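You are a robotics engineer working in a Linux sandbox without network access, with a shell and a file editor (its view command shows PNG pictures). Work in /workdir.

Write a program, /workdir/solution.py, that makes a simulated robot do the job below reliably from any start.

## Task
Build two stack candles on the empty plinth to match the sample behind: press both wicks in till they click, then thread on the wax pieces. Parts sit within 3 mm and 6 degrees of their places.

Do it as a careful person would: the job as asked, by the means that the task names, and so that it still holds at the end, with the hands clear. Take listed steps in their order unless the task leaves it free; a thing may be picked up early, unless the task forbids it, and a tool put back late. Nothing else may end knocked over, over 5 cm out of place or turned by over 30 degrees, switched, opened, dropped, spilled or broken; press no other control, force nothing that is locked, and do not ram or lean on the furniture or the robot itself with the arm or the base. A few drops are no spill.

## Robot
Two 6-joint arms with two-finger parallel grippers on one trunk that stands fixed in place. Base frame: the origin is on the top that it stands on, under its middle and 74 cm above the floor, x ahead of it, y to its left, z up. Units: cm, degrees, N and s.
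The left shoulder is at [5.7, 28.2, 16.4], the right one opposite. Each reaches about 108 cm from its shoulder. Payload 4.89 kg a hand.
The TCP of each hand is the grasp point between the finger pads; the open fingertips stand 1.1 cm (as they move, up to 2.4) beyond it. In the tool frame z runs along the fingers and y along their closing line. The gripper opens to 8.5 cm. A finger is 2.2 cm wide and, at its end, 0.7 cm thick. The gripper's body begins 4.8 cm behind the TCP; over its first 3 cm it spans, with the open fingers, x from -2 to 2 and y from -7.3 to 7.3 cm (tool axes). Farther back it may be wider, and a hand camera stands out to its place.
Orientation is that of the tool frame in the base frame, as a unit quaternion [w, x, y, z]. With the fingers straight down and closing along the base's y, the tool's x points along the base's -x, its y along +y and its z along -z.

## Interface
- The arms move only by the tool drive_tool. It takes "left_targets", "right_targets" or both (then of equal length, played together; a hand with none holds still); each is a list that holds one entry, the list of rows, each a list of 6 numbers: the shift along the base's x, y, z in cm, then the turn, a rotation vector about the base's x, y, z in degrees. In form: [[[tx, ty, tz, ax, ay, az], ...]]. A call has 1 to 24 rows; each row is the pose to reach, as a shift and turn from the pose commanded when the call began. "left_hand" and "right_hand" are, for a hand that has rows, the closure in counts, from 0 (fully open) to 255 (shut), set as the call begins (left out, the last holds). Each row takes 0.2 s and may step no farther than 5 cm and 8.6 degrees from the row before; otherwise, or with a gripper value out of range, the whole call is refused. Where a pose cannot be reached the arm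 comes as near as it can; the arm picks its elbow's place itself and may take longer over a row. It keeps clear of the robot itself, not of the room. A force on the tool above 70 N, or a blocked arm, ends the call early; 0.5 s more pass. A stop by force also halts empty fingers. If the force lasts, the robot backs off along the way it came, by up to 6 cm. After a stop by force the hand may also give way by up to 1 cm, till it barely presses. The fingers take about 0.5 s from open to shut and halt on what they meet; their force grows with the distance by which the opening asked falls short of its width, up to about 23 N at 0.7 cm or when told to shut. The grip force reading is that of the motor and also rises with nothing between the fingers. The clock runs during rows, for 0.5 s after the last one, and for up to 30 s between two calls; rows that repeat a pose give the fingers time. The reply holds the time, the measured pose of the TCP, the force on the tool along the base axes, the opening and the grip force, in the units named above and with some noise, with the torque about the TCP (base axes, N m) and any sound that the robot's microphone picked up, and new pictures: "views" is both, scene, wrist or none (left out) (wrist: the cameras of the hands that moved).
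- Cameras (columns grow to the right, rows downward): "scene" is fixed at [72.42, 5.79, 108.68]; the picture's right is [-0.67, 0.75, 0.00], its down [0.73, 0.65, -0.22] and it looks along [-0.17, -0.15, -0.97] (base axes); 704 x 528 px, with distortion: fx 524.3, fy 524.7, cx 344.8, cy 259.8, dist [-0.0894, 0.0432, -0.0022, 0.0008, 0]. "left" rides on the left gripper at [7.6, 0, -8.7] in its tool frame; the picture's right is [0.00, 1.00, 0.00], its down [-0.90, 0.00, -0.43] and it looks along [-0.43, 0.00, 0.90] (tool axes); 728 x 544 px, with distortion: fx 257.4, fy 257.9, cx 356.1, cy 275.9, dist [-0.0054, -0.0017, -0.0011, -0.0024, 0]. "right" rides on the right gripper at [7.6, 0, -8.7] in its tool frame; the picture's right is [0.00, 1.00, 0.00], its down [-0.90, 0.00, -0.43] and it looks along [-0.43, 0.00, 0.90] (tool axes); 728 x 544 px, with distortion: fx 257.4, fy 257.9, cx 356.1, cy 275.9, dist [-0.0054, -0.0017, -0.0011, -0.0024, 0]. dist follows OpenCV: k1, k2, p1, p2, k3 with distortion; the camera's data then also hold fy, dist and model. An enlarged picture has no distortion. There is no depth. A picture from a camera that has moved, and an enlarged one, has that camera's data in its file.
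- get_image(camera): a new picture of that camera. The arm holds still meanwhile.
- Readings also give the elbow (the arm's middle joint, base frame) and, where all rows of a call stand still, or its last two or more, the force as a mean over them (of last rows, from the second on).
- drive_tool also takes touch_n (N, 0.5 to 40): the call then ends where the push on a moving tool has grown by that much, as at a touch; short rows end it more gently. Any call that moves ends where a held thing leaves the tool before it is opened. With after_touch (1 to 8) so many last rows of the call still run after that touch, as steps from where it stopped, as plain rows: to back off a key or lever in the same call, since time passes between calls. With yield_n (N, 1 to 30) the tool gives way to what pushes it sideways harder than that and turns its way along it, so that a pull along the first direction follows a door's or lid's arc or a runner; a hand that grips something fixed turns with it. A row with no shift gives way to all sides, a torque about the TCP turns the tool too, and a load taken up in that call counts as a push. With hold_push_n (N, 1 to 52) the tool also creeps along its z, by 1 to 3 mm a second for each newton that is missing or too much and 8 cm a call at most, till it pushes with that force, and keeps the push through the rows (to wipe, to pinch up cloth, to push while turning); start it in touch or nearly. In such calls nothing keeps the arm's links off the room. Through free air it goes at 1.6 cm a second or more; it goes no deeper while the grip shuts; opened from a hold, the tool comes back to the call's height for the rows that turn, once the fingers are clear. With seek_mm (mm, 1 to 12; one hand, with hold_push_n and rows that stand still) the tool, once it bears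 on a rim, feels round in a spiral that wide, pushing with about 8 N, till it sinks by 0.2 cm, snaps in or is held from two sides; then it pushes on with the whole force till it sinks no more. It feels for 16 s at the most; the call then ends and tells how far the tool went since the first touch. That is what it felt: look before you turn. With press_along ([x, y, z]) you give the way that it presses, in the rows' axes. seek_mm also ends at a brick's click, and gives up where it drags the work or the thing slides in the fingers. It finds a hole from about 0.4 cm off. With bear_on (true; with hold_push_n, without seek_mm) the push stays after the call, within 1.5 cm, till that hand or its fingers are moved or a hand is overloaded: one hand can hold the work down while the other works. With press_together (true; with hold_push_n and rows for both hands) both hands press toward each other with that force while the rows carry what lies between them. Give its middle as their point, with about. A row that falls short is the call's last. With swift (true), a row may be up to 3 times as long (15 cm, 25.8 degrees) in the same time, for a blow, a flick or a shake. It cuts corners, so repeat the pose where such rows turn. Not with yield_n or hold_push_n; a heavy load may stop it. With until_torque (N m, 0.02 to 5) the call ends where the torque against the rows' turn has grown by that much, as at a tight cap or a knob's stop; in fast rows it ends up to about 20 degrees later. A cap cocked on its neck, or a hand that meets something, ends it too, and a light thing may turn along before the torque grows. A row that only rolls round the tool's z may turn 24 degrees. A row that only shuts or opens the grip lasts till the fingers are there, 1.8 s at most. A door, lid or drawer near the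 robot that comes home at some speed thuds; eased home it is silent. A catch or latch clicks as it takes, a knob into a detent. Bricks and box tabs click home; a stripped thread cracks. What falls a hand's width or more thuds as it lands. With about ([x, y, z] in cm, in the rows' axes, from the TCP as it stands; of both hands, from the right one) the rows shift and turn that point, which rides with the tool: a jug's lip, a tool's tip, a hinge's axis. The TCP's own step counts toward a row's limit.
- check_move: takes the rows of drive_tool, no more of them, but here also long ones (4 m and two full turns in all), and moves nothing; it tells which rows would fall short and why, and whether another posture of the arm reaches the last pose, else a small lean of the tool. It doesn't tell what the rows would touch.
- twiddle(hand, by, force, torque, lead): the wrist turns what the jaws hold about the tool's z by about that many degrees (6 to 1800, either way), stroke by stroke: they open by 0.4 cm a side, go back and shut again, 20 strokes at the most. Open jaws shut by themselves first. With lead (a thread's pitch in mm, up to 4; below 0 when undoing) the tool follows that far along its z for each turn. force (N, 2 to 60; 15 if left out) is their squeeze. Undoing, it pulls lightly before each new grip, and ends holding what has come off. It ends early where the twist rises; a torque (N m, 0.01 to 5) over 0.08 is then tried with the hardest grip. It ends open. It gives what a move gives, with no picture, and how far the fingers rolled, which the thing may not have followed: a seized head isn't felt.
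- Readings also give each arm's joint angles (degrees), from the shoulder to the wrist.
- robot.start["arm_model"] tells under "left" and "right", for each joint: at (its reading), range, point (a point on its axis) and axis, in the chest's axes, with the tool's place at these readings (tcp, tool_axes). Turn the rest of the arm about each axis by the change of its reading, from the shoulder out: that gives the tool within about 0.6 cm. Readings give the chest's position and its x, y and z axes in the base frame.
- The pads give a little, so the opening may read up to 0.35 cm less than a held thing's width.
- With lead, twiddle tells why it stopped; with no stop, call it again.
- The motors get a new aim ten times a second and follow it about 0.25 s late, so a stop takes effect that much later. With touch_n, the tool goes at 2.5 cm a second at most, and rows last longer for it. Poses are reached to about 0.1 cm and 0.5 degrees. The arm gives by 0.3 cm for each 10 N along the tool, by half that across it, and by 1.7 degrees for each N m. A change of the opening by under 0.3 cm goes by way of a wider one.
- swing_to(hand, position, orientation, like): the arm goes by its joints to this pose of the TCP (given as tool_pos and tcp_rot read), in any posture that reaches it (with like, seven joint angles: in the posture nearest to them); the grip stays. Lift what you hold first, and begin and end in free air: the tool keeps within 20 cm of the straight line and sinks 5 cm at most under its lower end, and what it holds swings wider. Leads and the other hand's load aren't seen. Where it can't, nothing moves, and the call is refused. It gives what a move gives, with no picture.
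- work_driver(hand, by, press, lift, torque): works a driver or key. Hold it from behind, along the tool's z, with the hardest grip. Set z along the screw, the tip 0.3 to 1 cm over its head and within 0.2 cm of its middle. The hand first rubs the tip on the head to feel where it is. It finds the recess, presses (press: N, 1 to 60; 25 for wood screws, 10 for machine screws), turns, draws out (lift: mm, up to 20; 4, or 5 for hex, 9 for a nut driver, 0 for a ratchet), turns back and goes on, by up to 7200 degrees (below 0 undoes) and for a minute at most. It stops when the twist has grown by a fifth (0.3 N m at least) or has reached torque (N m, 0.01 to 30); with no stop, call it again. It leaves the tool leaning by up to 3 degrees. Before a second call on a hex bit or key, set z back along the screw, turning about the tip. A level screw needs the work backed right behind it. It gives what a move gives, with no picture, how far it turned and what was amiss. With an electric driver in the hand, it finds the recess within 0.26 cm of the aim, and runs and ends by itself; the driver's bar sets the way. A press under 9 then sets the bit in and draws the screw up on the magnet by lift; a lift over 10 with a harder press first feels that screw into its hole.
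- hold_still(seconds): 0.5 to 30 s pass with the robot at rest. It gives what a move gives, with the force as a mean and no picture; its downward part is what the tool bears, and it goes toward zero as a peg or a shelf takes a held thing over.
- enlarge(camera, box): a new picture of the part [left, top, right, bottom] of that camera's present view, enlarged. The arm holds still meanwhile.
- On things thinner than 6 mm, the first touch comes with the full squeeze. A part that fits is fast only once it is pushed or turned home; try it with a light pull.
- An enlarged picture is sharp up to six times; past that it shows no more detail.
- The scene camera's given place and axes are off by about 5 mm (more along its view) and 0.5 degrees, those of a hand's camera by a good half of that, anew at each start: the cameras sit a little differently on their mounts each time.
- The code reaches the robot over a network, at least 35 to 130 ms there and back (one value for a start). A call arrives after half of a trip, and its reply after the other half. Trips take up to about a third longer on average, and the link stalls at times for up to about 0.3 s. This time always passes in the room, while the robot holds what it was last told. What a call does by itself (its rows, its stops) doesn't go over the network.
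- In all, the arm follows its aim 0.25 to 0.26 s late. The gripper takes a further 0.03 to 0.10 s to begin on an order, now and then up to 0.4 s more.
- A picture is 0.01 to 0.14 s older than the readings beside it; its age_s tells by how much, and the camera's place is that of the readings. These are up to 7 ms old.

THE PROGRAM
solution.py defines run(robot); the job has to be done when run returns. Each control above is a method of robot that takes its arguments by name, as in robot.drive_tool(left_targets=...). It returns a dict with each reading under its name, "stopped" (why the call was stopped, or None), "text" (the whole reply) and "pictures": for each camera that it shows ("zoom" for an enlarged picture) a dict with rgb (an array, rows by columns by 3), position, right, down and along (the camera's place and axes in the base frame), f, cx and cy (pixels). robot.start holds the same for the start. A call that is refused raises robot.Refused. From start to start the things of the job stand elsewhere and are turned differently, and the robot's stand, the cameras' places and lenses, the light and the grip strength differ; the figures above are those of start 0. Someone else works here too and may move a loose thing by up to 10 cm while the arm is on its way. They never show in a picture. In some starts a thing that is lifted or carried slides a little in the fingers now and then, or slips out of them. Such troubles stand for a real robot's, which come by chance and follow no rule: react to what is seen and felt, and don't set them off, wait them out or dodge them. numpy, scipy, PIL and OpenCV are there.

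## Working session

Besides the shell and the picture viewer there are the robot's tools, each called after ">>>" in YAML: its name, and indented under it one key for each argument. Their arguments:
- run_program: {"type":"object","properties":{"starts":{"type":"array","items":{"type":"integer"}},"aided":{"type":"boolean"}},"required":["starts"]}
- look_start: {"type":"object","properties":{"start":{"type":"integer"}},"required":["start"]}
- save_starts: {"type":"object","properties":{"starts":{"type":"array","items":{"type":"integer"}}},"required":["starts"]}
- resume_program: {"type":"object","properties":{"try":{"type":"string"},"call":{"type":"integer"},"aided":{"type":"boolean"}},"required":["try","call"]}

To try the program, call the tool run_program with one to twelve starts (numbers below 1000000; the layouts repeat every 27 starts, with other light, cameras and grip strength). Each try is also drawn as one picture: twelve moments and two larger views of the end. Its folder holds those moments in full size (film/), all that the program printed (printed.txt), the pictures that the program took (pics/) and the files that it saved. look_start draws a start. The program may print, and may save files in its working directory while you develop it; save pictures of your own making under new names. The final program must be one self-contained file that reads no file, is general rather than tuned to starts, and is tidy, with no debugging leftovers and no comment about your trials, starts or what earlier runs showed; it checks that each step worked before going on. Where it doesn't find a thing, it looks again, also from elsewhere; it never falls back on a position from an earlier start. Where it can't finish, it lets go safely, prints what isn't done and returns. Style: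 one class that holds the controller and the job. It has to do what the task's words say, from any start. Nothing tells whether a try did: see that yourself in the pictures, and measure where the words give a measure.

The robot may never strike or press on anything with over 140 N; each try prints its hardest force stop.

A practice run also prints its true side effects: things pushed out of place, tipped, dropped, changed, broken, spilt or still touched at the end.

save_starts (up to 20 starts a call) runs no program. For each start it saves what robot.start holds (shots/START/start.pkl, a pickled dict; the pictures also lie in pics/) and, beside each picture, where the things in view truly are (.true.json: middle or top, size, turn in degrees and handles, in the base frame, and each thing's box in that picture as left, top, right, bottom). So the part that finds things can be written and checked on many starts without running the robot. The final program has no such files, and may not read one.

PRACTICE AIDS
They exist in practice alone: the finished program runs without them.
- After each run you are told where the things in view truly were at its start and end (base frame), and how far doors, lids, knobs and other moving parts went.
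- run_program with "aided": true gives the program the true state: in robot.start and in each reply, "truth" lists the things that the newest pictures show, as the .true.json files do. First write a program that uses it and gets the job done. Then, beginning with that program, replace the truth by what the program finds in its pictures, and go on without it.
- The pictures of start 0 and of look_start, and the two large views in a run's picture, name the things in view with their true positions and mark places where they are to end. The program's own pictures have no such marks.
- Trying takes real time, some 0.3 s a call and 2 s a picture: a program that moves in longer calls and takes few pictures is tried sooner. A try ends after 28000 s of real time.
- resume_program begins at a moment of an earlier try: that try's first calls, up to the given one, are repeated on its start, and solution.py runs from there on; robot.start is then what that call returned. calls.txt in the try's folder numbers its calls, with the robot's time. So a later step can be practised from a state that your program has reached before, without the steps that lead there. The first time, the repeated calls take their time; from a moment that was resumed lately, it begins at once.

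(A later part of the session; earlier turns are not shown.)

View /workdir/pics/slip2022.png

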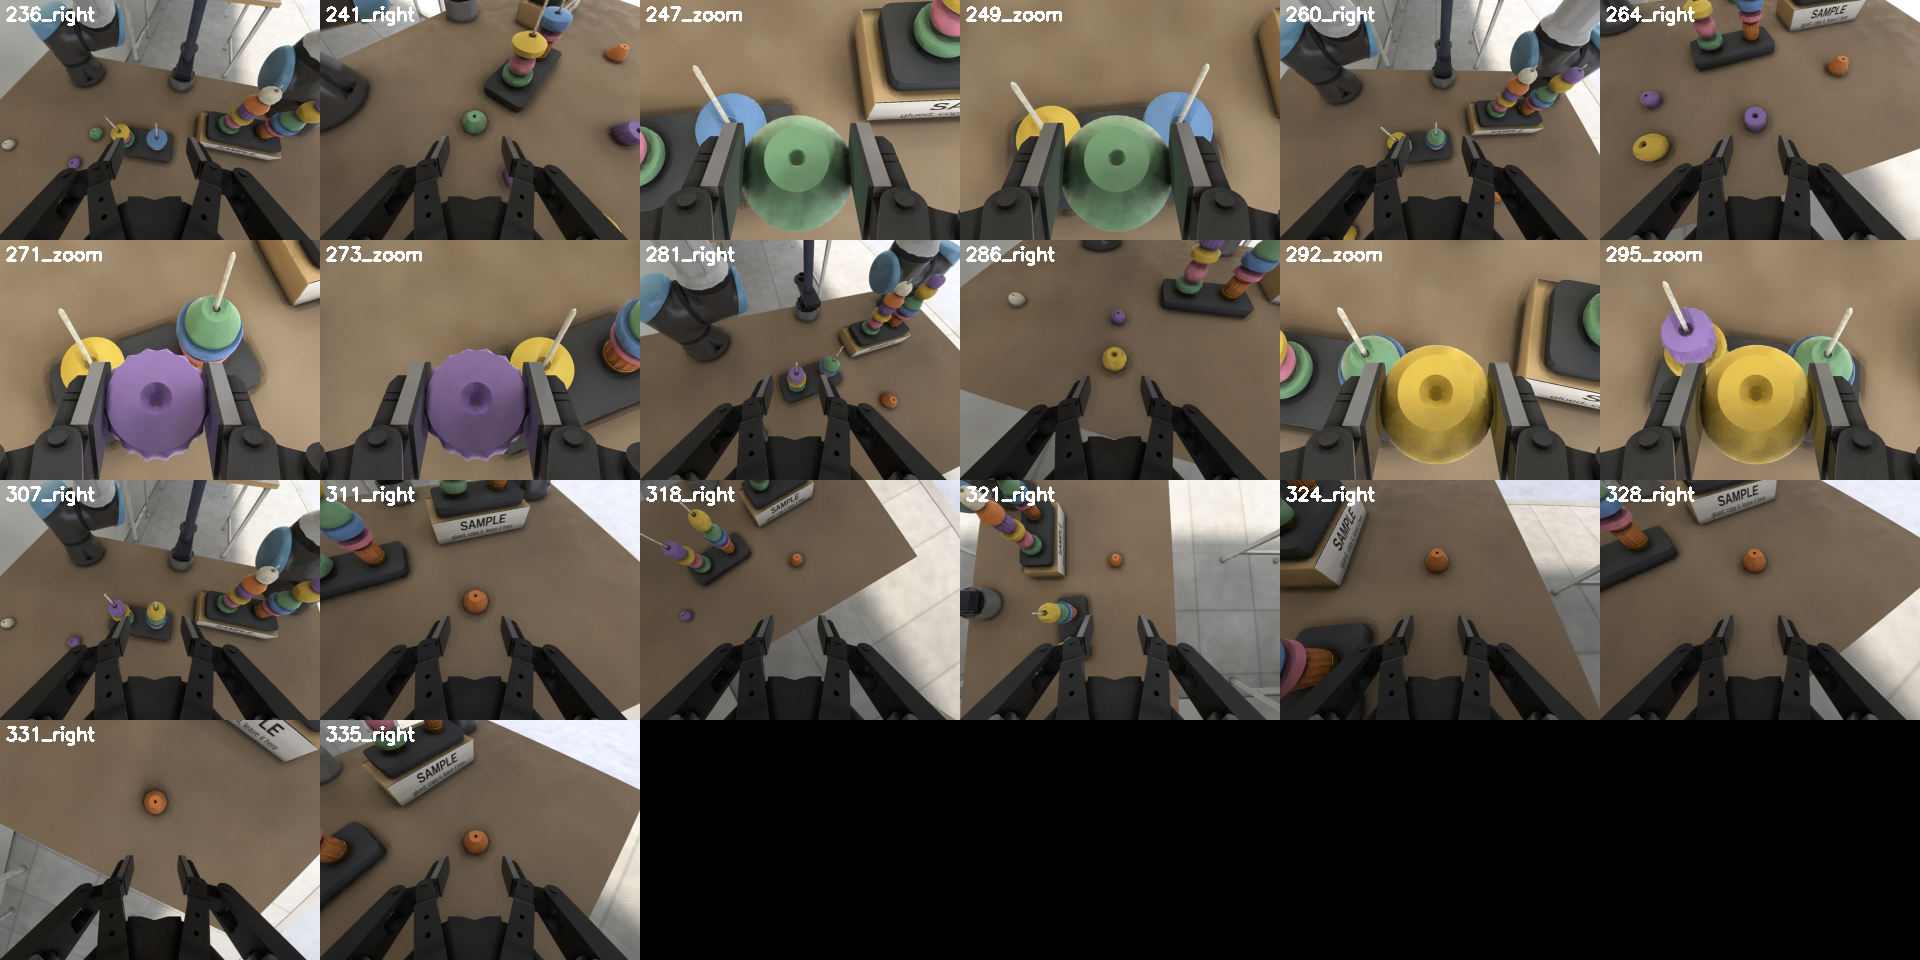

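View /workdir/pics/slip2023.png

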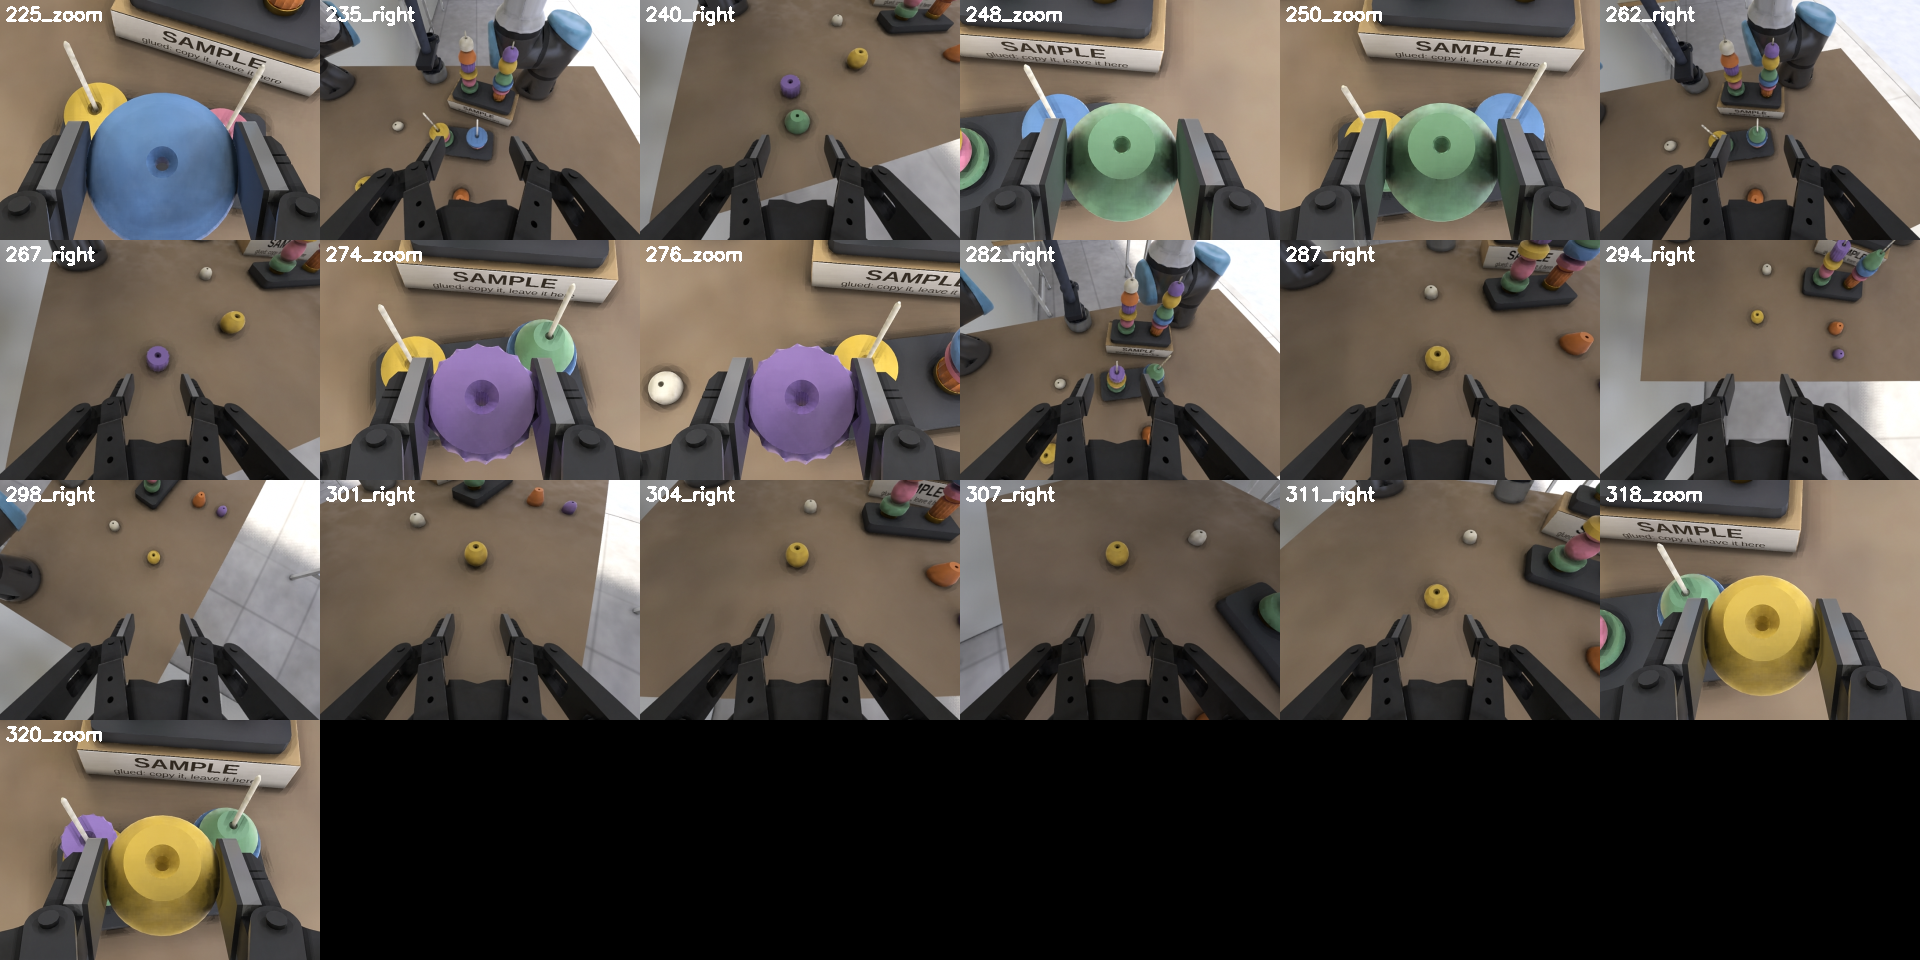

